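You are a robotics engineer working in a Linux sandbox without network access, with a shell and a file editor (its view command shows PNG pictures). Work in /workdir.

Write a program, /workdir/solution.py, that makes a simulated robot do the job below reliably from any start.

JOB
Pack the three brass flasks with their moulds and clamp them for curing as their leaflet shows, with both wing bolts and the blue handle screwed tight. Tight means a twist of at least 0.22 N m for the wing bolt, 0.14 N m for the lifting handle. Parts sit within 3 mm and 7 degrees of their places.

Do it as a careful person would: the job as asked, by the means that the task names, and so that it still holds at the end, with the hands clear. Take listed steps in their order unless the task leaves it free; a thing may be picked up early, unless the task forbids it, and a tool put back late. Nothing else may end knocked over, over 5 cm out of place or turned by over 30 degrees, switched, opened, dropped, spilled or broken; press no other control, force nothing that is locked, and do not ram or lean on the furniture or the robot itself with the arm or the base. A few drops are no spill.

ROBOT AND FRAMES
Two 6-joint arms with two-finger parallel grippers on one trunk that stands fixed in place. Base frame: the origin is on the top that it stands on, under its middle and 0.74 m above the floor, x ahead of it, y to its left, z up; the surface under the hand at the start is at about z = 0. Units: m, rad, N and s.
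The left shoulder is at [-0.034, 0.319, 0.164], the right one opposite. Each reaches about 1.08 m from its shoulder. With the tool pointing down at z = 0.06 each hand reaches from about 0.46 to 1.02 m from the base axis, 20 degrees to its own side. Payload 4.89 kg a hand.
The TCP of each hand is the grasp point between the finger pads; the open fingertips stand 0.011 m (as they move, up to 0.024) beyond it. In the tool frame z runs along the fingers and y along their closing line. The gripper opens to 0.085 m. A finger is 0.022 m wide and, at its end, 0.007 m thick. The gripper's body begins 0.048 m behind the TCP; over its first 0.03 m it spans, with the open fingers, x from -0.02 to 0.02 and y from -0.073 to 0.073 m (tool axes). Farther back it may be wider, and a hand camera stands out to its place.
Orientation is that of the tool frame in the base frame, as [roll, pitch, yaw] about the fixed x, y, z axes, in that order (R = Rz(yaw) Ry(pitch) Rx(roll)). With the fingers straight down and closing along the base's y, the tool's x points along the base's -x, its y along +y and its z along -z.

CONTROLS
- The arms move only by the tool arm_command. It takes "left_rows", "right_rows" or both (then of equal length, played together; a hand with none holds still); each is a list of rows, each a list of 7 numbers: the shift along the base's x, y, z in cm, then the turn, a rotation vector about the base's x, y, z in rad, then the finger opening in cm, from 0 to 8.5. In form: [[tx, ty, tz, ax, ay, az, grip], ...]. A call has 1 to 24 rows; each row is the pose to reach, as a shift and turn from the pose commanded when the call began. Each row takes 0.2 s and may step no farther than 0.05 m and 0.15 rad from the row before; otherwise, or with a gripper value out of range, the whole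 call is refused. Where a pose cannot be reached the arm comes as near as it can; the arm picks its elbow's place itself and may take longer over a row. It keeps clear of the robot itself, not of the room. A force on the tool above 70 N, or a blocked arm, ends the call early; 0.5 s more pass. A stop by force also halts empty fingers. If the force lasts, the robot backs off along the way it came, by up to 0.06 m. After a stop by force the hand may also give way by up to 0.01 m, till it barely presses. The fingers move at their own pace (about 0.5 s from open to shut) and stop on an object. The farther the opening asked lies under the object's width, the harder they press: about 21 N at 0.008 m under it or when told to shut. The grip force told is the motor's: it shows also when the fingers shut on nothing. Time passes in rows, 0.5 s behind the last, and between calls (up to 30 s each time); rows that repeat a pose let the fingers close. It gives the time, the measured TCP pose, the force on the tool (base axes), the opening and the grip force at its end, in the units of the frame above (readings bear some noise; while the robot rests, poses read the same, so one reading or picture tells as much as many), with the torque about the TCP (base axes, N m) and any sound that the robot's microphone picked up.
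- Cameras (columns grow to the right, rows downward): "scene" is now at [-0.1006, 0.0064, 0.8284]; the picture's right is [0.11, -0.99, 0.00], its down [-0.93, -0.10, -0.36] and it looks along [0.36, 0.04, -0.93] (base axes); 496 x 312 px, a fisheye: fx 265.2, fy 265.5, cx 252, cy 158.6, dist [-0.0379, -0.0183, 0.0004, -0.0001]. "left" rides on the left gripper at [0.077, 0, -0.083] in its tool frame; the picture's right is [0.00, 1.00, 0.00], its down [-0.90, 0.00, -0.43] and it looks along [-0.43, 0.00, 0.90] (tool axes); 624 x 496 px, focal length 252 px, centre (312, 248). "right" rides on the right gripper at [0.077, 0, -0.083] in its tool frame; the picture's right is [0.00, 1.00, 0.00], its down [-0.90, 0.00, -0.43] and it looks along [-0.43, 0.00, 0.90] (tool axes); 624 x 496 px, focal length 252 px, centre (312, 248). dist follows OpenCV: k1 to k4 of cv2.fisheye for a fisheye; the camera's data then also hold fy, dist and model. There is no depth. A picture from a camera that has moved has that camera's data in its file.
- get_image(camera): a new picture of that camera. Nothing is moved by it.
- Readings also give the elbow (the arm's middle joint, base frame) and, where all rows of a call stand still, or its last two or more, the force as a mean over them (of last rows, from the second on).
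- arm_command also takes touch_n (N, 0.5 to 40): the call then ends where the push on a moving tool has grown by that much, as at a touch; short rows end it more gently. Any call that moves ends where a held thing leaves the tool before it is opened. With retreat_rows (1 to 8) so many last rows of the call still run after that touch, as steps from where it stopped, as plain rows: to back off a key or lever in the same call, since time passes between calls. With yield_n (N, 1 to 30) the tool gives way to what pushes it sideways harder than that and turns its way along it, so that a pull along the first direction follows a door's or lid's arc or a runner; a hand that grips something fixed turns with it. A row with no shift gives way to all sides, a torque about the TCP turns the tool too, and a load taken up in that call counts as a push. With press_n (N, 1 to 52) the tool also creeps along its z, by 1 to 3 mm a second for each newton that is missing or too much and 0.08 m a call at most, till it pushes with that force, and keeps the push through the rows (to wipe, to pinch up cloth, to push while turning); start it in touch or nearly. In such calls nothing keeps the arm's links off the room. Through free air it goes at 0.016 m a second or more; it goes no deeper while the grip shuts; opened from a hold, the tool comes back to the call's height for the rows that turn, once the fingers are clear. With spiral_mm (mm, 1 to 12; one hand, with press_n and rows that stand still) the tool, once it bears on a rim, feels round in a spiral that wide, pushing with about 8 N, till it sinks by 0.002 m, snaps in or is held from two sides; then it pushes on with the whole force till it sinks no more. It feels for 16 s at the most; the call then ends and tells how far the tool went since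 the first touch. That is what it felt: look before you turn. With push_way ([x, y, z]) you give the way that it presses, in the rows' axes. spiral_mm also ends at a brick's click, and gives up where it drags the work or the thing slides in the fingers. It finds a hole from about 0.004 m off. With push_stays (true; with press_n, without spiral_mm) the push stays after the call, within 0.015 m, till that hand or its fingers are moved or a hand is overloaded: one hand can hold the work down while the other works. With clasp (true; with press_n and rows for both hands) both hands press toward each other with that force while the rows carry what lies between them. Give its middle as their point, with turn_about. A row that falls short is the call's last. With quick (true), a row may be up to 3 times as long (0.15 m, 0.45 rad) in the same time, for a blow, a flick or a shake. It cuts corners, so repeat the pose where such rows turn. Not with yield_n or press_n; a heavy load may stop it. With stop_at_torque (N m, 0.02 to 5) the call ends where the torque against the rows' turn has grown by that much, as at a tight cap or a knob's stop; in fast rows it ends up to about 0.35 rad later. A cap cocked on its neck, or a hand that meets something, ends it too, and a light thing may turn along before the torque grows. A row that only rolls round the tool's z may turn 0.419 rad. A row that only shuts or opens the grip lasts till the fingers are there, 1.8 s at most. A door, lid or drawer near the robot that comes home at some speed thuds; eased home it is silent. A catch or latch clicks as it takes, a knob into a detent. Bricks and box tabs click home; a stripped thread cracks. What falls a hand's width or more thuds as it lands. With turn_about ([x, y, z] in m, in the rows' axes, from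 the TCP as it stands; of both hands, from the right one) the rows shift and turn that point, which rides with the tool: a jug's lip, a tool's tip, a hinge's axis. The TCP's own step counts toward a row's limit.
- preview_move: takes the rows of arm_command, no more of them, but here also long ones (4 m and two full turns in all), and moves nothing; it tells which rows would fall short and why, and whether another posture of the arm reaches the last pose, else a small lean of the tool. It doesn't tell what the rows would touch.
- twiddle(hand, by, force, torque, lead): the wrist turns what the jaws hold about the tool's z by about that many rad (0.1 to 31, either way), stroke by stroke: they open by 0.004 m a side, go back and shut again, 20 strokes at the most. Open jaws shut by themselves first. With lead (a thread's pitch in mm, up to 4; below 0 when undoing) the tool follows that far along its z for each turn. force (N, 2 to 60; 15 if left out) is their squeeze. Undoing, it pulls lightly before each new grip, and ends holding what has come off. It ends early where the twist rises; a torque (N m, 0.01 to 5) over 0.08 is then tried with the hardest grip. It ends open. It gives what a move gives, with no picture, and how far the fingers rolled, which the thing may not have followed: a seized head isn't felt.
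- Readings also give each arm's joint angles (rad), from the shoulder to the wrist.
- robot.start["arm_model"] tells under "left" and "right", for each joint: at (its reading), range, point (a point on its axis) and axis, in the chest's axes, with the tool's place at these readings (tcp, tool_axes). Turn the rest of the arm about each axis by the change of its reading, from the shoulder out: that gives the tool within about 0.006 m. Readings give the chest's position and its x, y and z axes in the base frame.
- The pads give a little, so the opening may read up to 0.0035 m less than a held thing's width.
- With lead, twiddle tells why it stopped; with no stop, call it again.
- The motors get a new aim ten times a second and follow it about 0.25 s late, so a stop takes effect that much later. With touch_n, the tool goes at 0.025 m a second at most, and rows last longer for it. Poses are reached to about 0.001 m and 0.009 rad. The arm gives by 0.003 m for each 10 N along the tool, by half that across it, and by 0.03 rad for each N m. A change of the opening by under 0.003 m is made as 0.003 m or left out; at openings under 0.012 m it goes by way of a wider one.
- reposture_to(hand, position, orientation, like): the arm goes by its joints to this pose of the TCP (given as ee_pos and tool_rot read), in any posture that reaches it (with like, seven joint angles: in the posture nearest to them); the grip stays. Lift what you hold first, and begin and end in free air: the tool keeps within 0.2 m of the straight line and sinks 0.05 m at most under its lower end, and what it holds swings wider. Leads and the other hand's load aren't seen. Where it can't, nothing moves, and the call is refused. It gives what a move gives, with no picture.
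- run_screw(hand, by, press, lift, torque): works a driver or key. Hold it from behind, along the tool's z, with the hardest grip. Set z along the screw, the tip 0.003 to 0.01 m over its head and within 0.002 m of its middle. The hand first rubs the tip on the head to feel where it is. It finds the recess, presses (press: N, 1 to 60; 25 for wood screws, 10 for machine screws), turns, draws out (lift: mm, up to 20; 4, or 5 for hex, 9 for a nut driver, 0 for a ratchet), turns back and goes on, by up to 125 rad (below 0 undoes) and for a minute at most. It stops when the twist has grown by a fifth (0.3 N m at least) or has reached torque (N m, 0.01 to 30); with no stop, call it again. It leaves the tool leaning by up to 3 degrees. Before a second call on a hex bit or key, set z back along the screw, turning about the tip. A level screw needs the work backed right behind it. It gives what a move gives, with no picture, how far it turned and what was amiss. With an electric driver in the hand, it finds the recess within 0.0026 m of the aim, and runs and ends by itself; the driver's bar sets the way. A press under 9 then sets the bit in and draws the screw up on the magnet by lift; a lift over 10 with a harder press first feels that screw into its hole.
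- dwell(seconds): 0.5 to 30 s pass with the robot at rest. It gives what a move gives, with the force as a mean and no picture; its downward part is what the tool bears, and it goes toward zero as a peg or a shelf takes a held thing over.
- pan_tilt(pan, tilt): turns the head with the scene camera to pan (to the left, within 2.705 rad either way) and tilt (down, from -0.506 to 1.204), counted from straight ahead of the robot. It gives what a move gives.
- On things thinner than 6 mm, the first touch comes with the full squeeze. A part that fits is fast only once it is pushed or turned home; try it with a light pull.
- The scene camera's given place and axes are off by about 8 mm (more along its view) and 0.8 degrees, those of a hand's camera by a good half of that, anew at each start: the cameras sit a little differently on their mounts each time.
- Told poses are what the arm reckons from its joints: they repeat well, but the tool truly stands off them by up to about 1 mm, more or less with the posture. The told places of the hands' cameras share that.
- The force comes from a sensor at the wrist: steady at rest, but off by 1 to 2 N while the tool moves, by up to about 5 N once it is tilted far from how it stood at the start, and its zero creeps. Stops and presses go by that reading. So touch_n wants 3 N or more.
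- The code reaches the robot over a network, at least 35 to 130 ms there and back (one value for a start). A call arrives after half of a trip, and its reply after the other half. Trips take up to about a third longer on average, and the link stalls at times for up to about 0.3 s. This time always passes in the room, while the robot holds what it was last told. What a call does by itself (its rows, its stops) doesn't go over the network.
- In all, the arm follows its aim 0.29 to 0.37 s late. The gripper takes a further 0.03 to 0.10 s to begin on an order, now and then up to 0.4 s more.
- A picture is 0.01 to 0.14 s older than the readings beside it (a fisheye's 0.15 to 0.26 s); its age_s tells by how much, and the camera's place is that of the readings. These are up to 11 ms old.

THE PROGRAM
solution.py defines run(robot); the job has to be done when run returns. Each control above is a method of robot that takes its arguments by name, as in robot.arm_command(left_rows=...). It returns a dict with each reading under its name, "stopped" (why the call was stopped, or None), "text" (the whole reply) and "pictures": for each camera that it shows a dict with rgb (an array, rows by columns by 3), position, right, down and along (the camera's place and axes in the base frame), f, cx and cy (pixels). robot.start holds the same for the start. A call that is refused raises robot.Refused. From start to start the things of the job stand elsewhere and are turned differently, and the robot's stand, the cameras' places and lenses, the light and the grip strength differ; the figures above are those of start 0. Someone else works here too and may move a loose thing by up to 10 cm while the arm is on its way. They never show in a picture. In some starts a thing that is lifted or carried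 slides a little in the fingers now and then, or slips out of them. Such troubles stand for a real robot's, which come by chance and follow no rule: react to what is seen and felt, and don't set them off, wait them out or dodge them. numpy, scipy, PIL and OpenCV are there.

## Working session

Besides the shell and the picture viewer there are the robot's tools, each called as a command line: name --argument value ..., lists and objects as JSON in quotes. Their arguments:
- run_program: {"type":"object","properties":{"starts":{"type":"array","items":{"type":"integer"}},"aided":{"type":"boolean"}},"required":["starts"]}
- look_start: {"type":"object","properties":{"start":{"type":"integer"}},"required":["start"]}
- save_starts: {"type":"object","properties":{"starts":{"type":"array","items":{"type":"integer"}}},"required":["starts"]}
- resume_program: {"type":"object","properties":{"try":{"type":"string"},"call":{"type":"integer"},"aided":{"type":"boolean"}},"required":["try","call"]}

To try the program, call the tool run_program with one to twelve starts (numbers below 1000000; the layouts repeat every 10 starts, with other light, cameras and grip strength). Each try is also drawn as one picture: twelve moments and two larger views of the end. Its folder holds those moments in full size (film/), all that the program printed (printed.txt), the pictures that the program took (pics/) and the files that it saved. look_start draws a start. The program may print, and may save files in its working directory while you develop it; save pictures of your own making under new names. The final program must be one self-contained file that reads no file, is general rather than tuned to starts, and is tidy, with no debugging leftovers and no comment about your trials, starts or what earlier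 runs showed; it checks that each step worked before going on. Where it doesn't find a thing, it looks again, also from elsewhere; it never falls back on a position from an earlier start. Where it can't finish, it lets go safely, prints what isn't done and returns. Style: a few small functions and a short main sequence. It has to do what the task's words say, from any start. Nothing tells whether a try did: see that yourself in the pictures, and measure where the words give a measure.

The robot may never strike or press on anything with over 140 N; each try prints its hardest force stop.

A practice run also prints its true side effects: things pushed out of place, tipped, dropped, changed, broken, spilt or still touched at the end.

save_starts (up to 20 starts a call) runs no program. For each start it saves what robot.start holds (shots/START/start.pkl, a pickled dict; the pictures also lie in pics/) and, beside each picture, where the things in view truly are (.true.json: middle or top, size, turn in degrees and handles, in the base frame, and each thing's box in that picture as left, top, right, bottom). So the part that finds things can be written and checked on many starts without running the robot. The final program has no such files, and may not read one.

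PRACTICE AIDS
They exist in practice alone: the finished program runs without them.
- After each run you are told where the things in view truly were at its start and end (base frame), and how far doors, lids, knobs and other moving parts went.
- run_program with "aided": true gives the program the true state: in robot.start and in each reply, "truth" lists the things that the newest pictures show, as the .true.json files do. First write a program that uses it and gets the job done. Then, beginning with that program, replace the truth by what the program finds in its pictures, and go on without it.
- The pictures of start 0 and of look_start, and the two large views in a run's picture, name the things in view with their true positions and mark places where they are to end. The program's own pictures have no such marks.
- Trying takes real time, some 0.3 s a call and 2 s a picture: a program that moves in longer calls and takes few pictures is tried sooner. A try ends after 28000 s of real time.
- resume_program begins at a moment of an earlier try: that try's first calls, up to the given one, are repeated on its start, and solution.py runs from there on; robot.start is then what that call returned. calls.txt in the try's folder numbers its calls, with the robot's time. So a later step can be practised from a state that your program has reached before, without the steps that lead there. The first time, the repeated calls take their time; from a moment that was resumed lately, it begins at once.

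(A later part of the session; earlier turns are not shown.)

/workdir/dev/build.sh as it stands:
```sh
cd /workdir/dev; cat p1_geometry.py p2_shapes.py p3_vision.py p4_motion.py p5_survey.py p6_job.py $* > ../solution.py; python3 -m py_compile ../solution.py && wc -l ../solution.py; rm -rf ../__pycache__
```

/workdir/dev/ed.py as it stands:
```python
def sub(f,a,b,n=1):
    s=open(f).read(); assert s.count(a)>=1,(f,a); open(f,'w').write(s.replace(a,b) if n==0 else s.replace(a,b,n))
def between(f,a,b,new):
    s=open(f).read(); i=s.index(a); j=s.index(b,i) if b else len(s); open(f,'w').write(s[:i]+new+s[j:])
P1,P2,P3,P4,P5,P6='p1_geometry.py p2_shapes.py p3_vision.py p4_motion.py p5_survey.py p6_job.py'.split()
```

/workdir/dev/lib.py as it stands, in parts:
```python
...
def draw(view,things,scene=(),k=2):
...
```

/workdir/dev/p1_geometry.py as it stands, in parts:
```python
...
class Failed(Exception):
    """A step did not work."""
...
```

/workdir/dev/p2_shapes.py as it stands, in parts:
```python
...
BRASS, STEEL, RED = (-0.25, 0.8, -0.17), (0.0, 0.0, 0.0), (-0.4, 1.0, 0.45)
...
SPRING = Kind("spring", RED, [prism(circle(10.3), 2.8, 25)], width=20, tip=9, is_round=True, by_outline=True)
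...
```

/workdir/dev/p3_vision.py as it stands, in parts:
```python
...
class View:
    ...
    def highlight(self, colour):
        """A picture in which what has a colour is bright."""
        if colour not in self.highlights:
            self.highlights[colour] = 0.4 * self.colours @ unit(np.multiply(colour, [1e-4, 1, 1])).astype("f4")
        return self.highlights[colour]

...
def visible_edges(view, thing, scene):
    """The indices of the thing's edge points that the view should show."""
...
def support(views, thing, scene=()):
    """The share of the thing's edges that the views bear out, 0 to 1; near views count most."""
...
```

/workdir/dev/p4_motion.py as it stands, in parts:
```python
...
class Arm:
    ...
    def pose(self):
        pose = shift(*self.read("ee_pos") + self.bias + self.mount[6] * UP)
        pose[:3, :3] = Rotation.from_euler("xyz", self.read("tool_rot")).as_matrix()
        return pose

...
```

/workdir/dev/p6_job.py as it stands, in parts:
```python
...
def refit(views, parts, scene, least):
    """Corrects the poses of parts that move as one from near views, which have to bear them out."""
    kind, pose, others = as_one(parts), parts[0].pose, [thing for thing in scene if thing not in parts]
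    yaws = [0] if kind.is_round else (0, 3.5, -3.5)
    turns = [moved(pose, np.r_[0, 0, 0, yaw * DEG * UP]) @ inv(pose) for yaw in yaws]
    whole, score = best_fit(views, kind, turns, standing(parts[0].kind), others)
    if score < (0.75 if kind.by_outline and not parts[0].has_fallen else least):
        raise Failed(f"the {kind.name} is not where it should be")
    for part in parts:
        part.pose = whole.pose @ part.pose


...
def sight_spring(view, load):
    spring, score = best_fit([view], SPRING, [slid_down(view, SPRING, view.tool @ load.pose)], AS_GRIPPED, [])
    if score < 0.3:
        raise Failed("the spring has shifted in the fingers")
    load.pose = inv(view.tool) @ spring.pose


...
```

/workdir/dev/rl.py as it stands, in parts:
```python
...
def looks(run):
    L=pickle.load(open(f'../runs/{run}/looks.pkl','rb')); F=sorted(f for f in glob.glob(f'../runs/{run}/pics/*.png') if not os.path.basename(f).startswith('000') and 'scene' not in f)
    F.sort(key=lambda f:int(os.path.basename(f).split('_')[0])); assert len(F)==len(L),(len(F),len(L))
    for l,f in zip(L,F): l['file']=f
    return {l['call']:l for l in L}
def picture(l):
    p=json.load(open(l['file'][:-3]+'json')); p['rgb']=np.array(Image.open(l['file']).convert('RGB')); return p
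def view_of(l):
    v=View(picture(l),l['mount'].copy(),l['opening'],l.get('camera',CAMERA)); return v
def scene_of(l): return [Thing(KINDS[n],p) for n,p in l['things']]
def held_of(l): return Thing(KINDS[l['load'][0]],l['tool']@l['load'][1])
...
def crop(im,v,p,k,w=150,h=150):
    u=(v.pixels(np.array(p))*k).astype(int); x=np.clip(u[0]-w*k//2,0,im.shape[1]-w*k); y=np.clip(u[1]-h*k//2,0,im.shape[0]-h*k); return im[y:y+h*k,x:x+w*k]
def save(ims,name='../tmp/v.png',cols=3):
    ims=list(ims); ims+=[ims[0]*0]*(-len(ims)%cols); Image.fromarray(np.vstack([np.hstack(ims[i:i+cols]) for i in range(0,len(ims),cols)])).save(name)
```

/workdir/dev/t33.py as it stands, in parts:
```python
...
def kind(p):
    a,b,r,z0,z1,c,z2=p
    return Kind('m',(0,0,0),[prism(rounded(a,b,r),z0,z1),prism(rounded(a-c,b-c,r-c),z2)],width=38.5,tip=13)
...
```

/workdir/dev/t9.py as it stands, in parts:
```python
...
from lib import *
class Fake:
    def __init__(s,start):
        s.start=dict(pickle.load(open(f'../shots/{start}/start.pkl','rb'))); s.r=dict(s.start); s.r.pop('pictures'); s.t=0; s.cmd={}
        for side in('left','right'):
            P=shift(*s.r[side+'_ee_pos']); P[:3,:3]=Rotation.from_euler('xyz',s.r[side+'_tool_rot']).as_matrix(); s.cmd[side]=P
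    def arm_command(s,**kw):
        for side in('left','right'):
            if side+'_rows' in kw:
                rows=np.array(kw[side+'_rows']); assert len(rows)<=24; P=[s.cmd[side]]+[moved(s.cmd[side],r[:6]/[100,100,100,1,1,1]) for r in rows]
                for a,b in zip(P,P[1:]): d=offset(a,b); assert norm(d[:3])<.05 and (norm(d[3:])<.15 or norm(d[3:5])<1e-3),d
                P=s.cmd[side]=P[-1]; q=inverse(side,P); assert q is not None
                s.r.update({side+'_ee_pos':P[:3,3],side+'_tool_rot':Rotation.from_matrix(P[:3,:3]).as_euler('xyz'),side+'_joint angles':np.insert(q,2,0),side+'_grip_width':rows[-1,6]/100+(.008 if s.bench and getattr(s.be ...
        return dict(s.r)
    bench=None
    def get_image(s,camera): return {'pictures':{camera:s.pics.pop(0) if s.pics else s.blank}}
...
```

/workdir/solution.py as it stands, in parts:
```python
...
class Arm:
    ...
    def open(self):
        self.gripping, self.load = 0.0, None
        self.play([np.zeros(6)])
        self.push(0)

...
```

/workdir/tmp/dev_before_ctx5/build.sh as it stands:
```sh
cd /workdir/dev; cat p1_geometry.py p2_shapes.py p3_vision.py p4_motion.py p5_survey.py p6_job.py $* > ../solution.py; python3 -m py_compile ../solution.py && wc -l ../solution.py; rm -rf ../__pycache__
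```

```bash
cd /workdir; grep -v stroke runs/053_start76/log.txt | cut -c1-200 | head -40; cd dev; export OMP_NUM_THREADS=1; cat > t114.py <<'E'
from rl import *
L=looks('053_start76'); ks=sorted(L)[:2]; print(ks)
ims=[]
for k in ks:
    l=L[k]; v=view_of(l); sc=scene_of(l); T=[held_of(l)] if l['load'] else [t for t in sc if t.kind is SPRING and t.pose[2,2]<.9]
    raw=cv2.resize(picture(l)['rgb'],None,fx=3,fy=3,interpolation=cv2.INTER_CUBIC)
    ims+=[crop(raw,v,T[0].middle,3,170,170),crop(draw(v,T,[],3),v,T[0].middle,3,170,170),crop(cv2.resize(np.dstack([np.clip(v.highlight(RED)*400,0,255).astype('u1')]*3),None,fx=3,fy=3),v,T[0].middle,3,170,170)]
    print(support([v],T[0]),len(visible_edges(v,T[0],[])))
save(ims)
E
python3 t114.py
```

```text
 430    0.0 slide_in_reach [ 285.8 -361.4    0. ]
 430    0.0 == spring
 432  980.3 refit 0.4 spring+0 s 0.45 moved [ 0.8  0.  -0.4] 
 436  987.1 take spring left cost 10.4 tilt 24 aside 0 w 0.0195 g 19.2
 439  997.0 sight_spring  spring FAILED the spring has shifted in the fingers
 439  997.0 insert  spring  FAILED the spring has shifted in the fingers
 439  997.0 == recover
 444 1012.4 lay_down left 0 at [ 432.3 -204.5   10. ] tilt 87
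 444 1012.4 put_back left 
 466 1053.7 refit 0.3 pressure plate+1 s 0.62 moved [-0.2  0.2  0. ] 
 475 1078.1 examine spring 4 views 0.75 at [ 445.4 -201.    10.2] tilt 87 
 475 1078.1 find_again spring from [ 432.3 -204.5   10. ] to [ 459.  -198.2    9.5] tilt 87 fallen True 
 475 1078.1 recover [('handl', [451.0, -558.0, 27.0], 0), ('sprin', [459.0, -198.0, 9.0], 87)]
 475 1078.1 == spring
 477 1083.8 refit 0.4 spring+0 s 0.91 moved [ 0.2 -0.   0.3] 
 481 1090.7 take spring left cost 3.0 tilt 24 aside 0 w 0.0192 g 19.5
 484 1096.2 sight_spring spring s 0.53/0.66 slid [-1.3  0.1  0.   0.   0. ] 
 484 1096.2 refit 0.3 pressure plate+1 s 0.62 moved [ 0.4 -0.1  0. ] 
 487 1101.5 set_down left True miss [ 0.1 -0.9  2.  -0.1  0.3 -0.1] F [-1.1 -2.8 -1.1]
 490 1104.3 refit 0.3 pressure plate+1 s 0.71 moved [-0.1 -0.1 -0. ] 
 490 1104.3 refit 0.4 spring+0 s 0.81 moved [ 0.3 -0.7  0.2] 
 490 1104.3 insert spring on seat [ 0.4 -0.6 90.2] on base [-10.2  57.6 -89.4]
 490 1104.3 == handle
 496 1120.3 refit 0.5 handle+0 s 0.85 moved [-0.5  2.6  2.9] 
 500 1127.2 take handle right cost 14.5 tilt 1 aside 0 w 0.0341 g 21.5
 503 1131.8 sight_load handle s 0.76/0.85 slid [0.1 0.  0.  0.  0. ] (free [-18.2   8.3  26.5]) 
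 503 1131.8 refit 0.3 pressure plate+2 s 0.77 moved [ 0.4 -0.6  1.1] 
 505 1136.3 set_down right True miss [ 0.8 -0.  -0.2 -0.3  0.1  0.1] F [-1.2  0.5  1.7]
 508 1139.1 refit 0.3 pressure plate+2 s 0.77 moved [-0.2 -0.8 -0.1] 
 508 1139.1 refit 0.4 handle+0 s 0.86 moved [-0.1 -0.3 -0.7] 
 508 1139.1 insert handle on seat [  0.1   0.4 119.4] on base [  0.5  -1.8 -59.3]
 508 1139.1 == tighten
 514 1153.8 find_screw handle s 0.77 moved [  -0.6    0.1 -157.9] 
 583 1250.5 tighten handle 0.22 
 583 1250.5 == square up
 589 1264.1 refit 0.3 base+0 s 0.58 moved [0.3 0.1 0.1] 
 589 1264.1 refit 0.3 pressure plate+3 s 0.51 moved [-0.3  0.3 -1.4] 
 591 1266.8 find_screw handle s 0.69 moved [  0.7  -0.9 114.1] 
 606 1298.2 refit 0.3 base+0 s 0.57 moved [-0.1  0.1  0. ] 
 606 1298.2 refit 0.3 pressure plate+3 s 0.55 moved [ 0.1 -0.1 -0.1] Traceback (most recent call last):
  File "/workdir/dev/t114.py", line 2, in <module>
    L=looks('053_start76'); ks=sorted(L)[:2]; print(ks)
  File "/workdir/dev/rl.py", line 6, in looks
    F.sort(key=lambda f:int(os.path.basename(f).split('_')[0])); assert len(F)==len(L),(len(F),len(L))
                                                                        ^^^^^^^^^^^^^^
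AssertionError: (43, 40)
```

View /workdir/tmp/v.png

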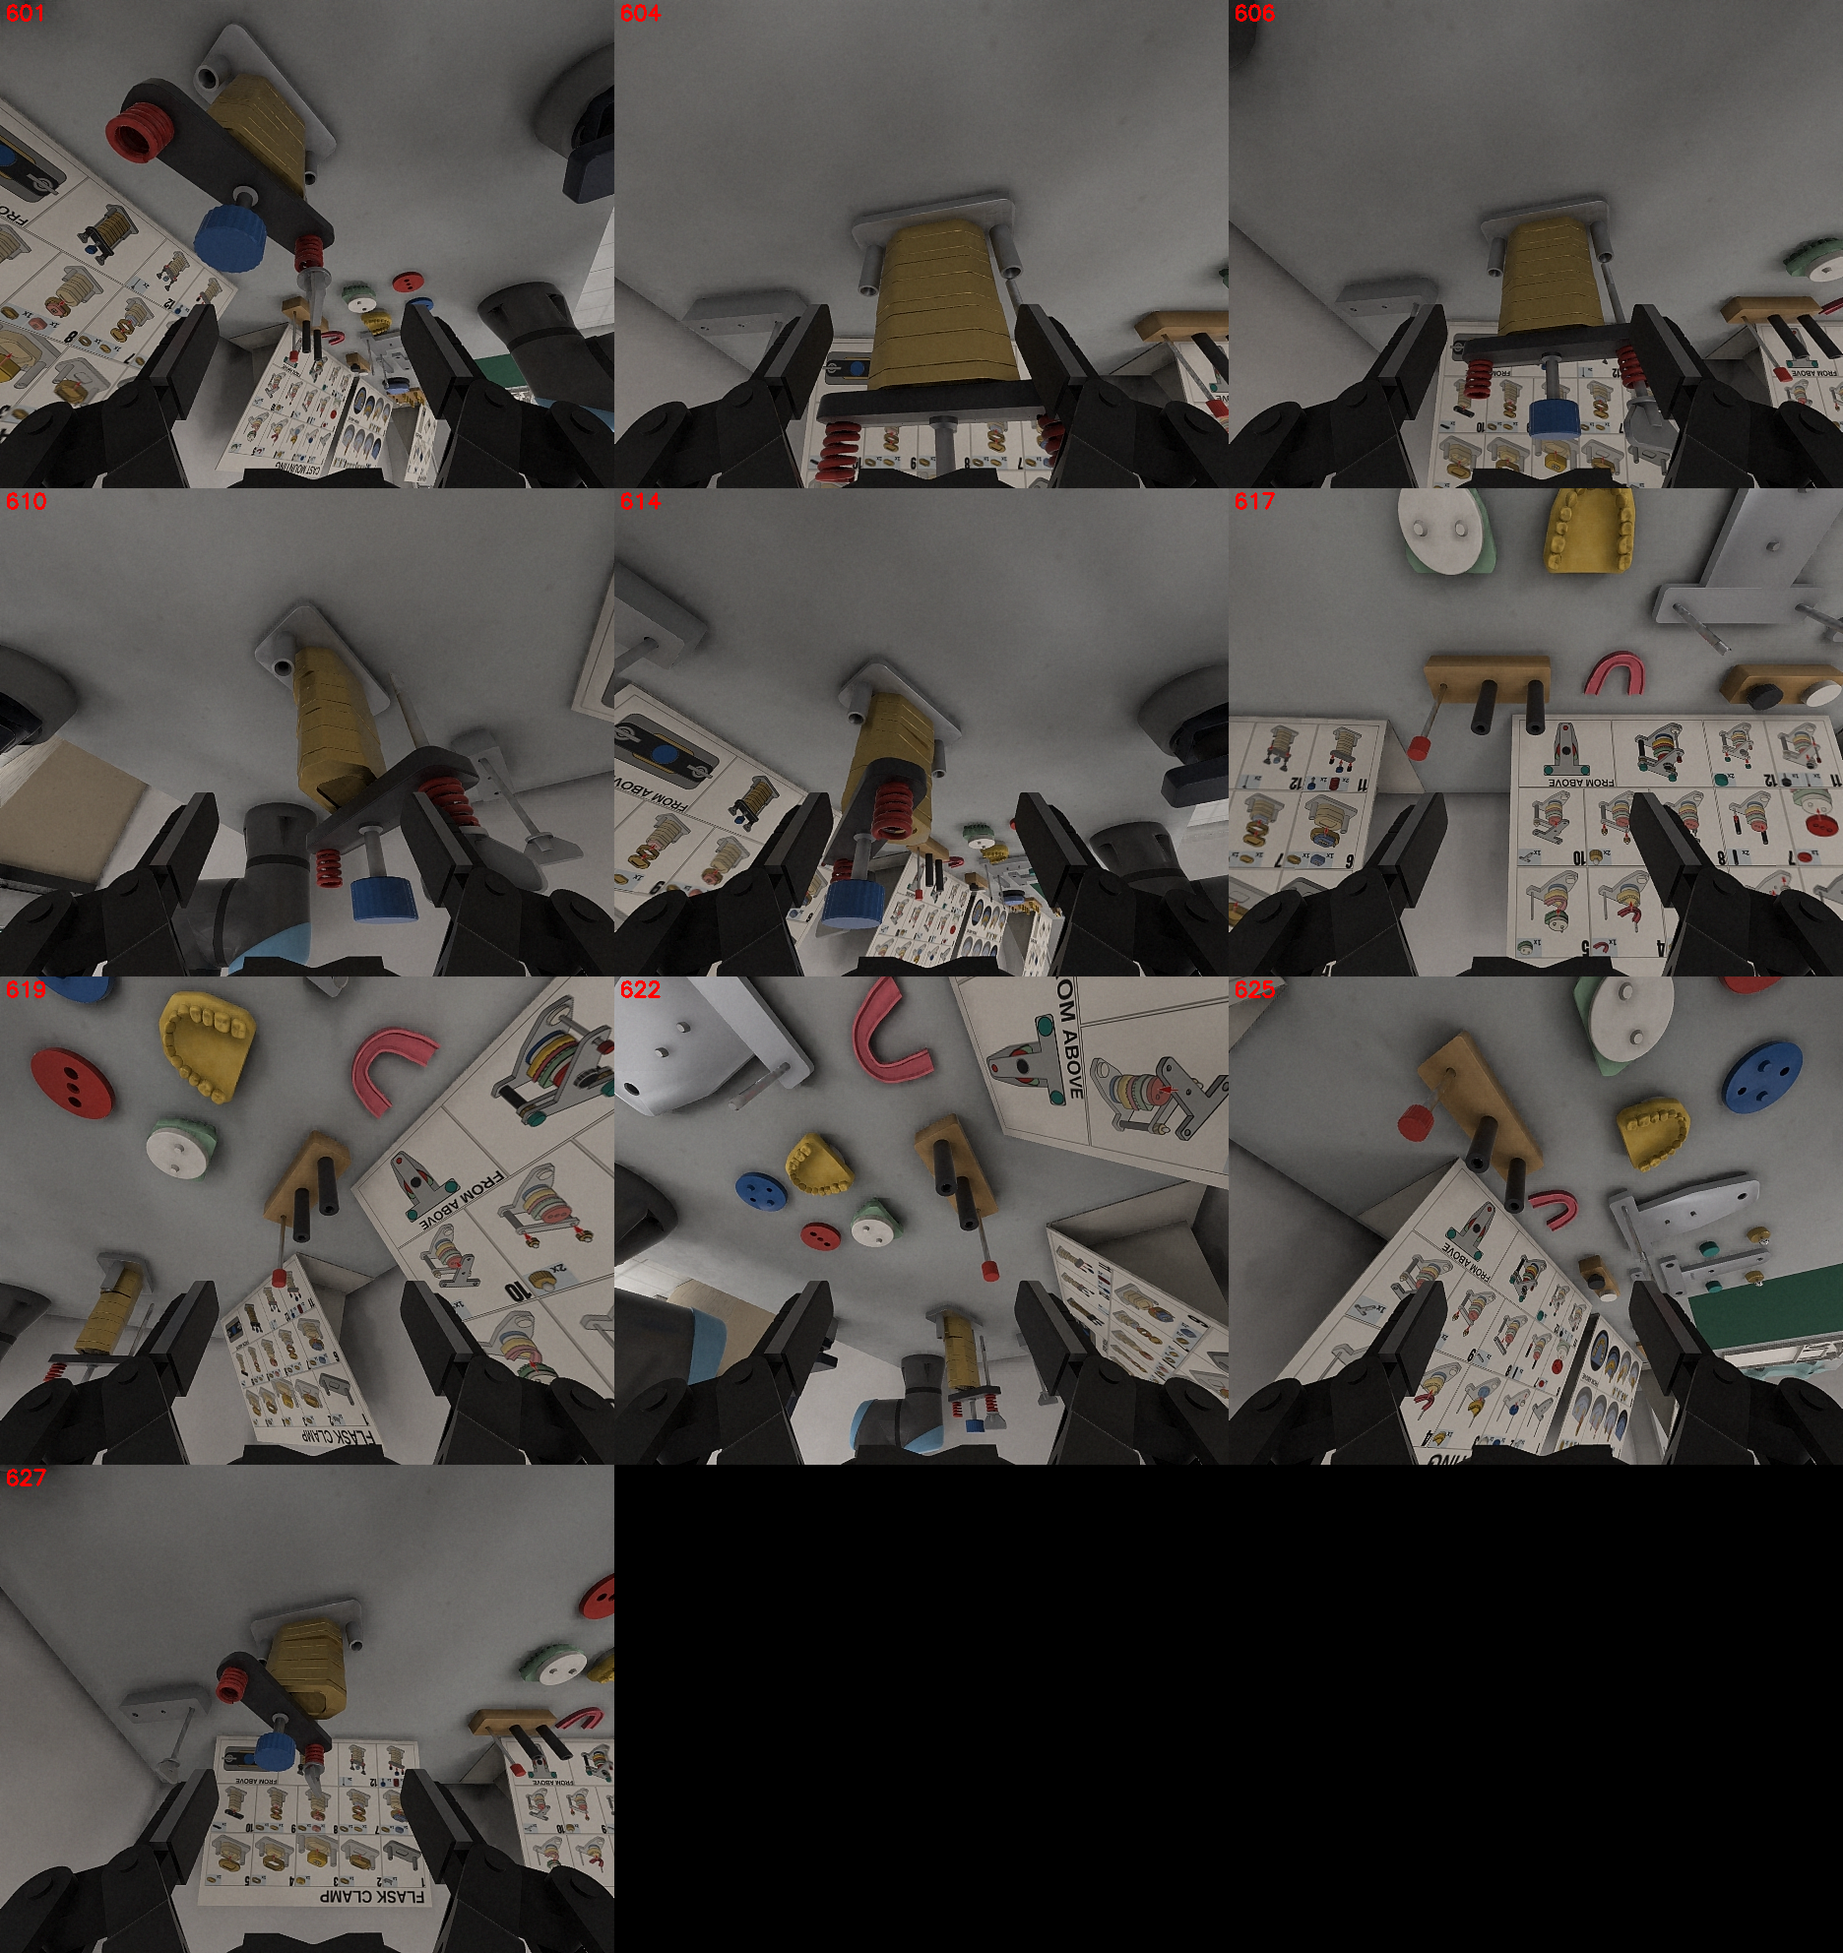

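```bash
cd /workdir/dev; export OMP_NUM_THREADS=1; ls ../runs/053_start76/pics | grep png | head -8;  ls ../runs/053_start76/pics | grep png | tail -4; sed -i 's/; assert len(F)==len(L),(len(F),len(L))/; F=F[len(F)-len(L):]/' rl.py; python3 t114.py
```

```text
478_left.png
479_left.png
480_right.png
482_left.png
489_left.png
500_left.png
503_left.png
505_left.png
709_right.png
715_left.png
831_right.png
934_left.png
[432, 439]
0.38084479039293795 38
0.20447968277492076 28
```

View /workdir/tmp/v.png

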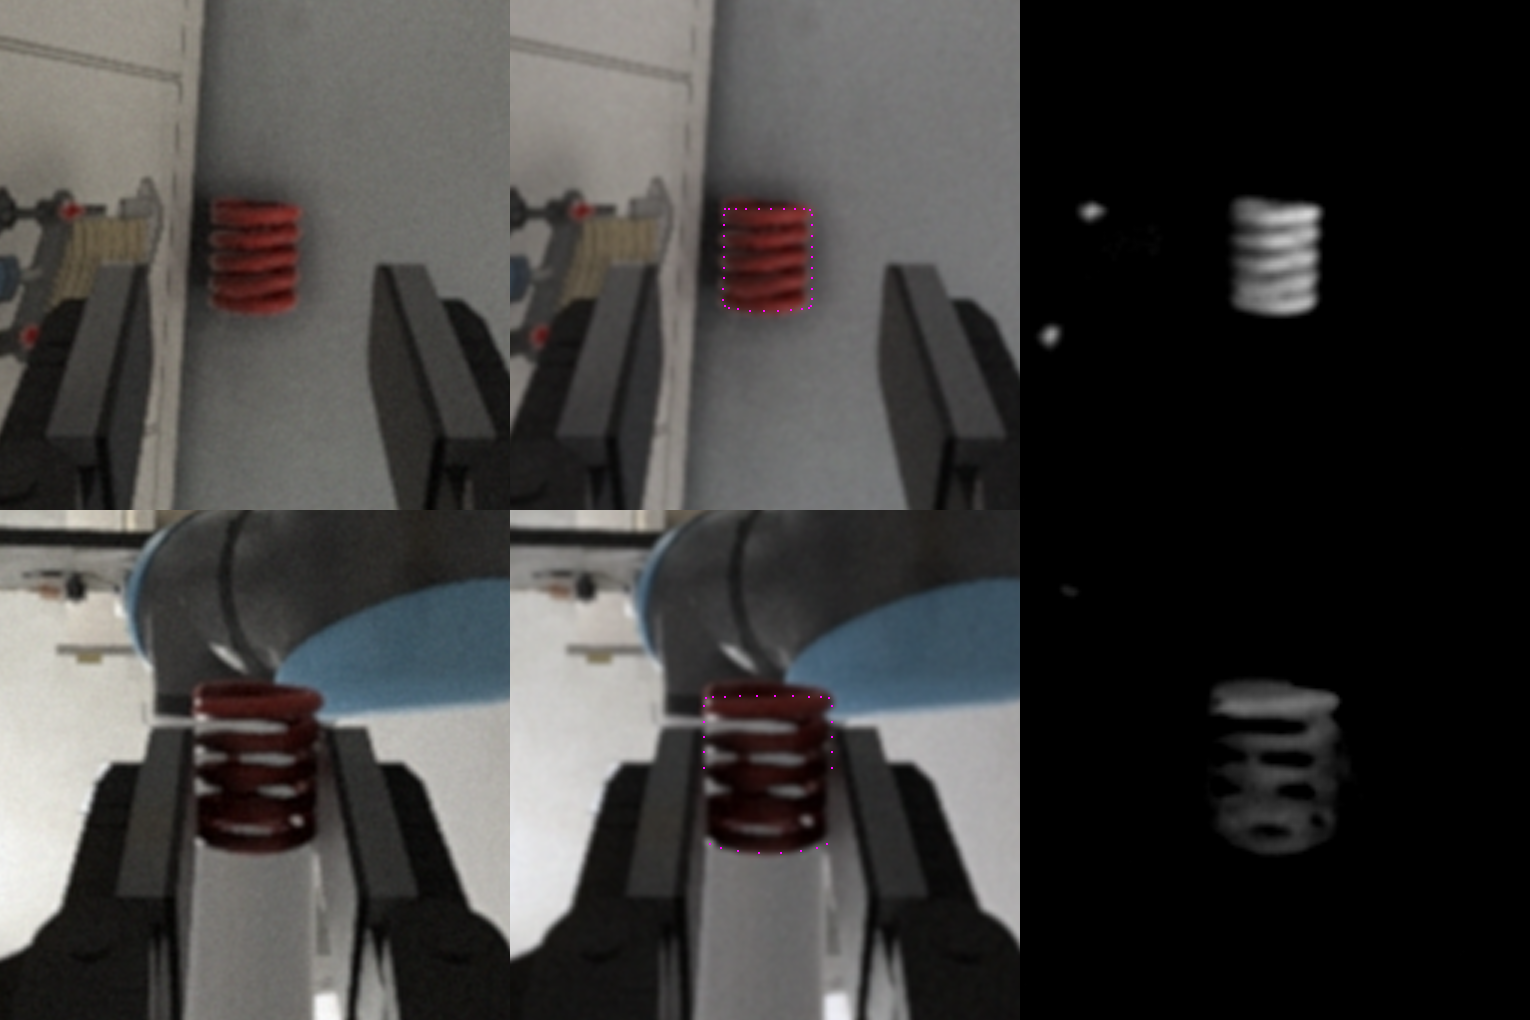

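```bash
cd /workdir/dev; cat > e57.py <<'E'
from ed import *
sub(P6,'''    if score < (0.75 if kind.by_outline and not parts[0].has_fallen else least):
''','''    if kind.by_outline:
        least = 0.25 if parts[0].has_fallen else 0.75
    if score < least:
''')
sub(P6,'''    if score < 0.3:
        raise Failed("the spring has shifted''','''    if score < 0.2:
        raise Failed("the spring has shifted''')
E
python3 e57.py; sed -i 's/^class Fake:/class Fake:\n    Refused=KeyError/' t9.py; bash build.sh; python3 lint.py; export OMP_NUM_THREADS=1; (timeout 200 python3 t11.py 0 > ../tmp/a0 2>&1 & timeout 200 python3 t11.py 3 > ../tmp/a1 2>&1; wait); cut -c1-200 ../tmp/a0 ../tmp/a1; mkdir -p old/e57; cp p[1-6]_*.py old/e57/; bash build.sh hooks.py
```

```text
1903 ../solution.py
unused set()
twice []
undefined set()
long []
longest functions [(33, 'proposals'), (26, 'best_plan'), (22, 'fit'), (20, 'pack_and_clamp'), (19, 'take_one'), (18, 'square_up'), (18, 'match_edges'), (18, 'identify')]
0 ok t 479 cpu 23 rv4 (0.2s) low yel upp-32x-12 lid+16x-12(12) low blu upp lid+8 low pin-8 upp lid pre-48 spr spr han+8(7) turn:l sv180,120,60 turn:l sv180,120,60 win side-90 win+24 side-90 turn:l tur
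Looking again: the lid had to be slid out of a cramped place.
3 ok t 444 cpu 39 rv4 (0.2s) low yel-8 upp DRAWl[0.026 0.045 0.   ] yaw7 tilt15 lid+8 low blu upp lid low pin upp lid pre spr spr han+8(7) turn:l sv180,120,60 turn:l sv180,120,60 win side-90 win+24 si
2036 ../solution.py
```

```bash
cd /workdir/dev; bash build.sh; grep -c "hooks\|_log\|open(" ../solution.py; grep -n "open(" ../solution.py; md5sum ../solution.py
```

```text
1903 ../solution.py
4
799:    def open(self):
1382:    arm.open()
1750:    arm.open()
1820:        arm.open()
33569715e79271850fec4b3c941f049b  ../solution.py
```

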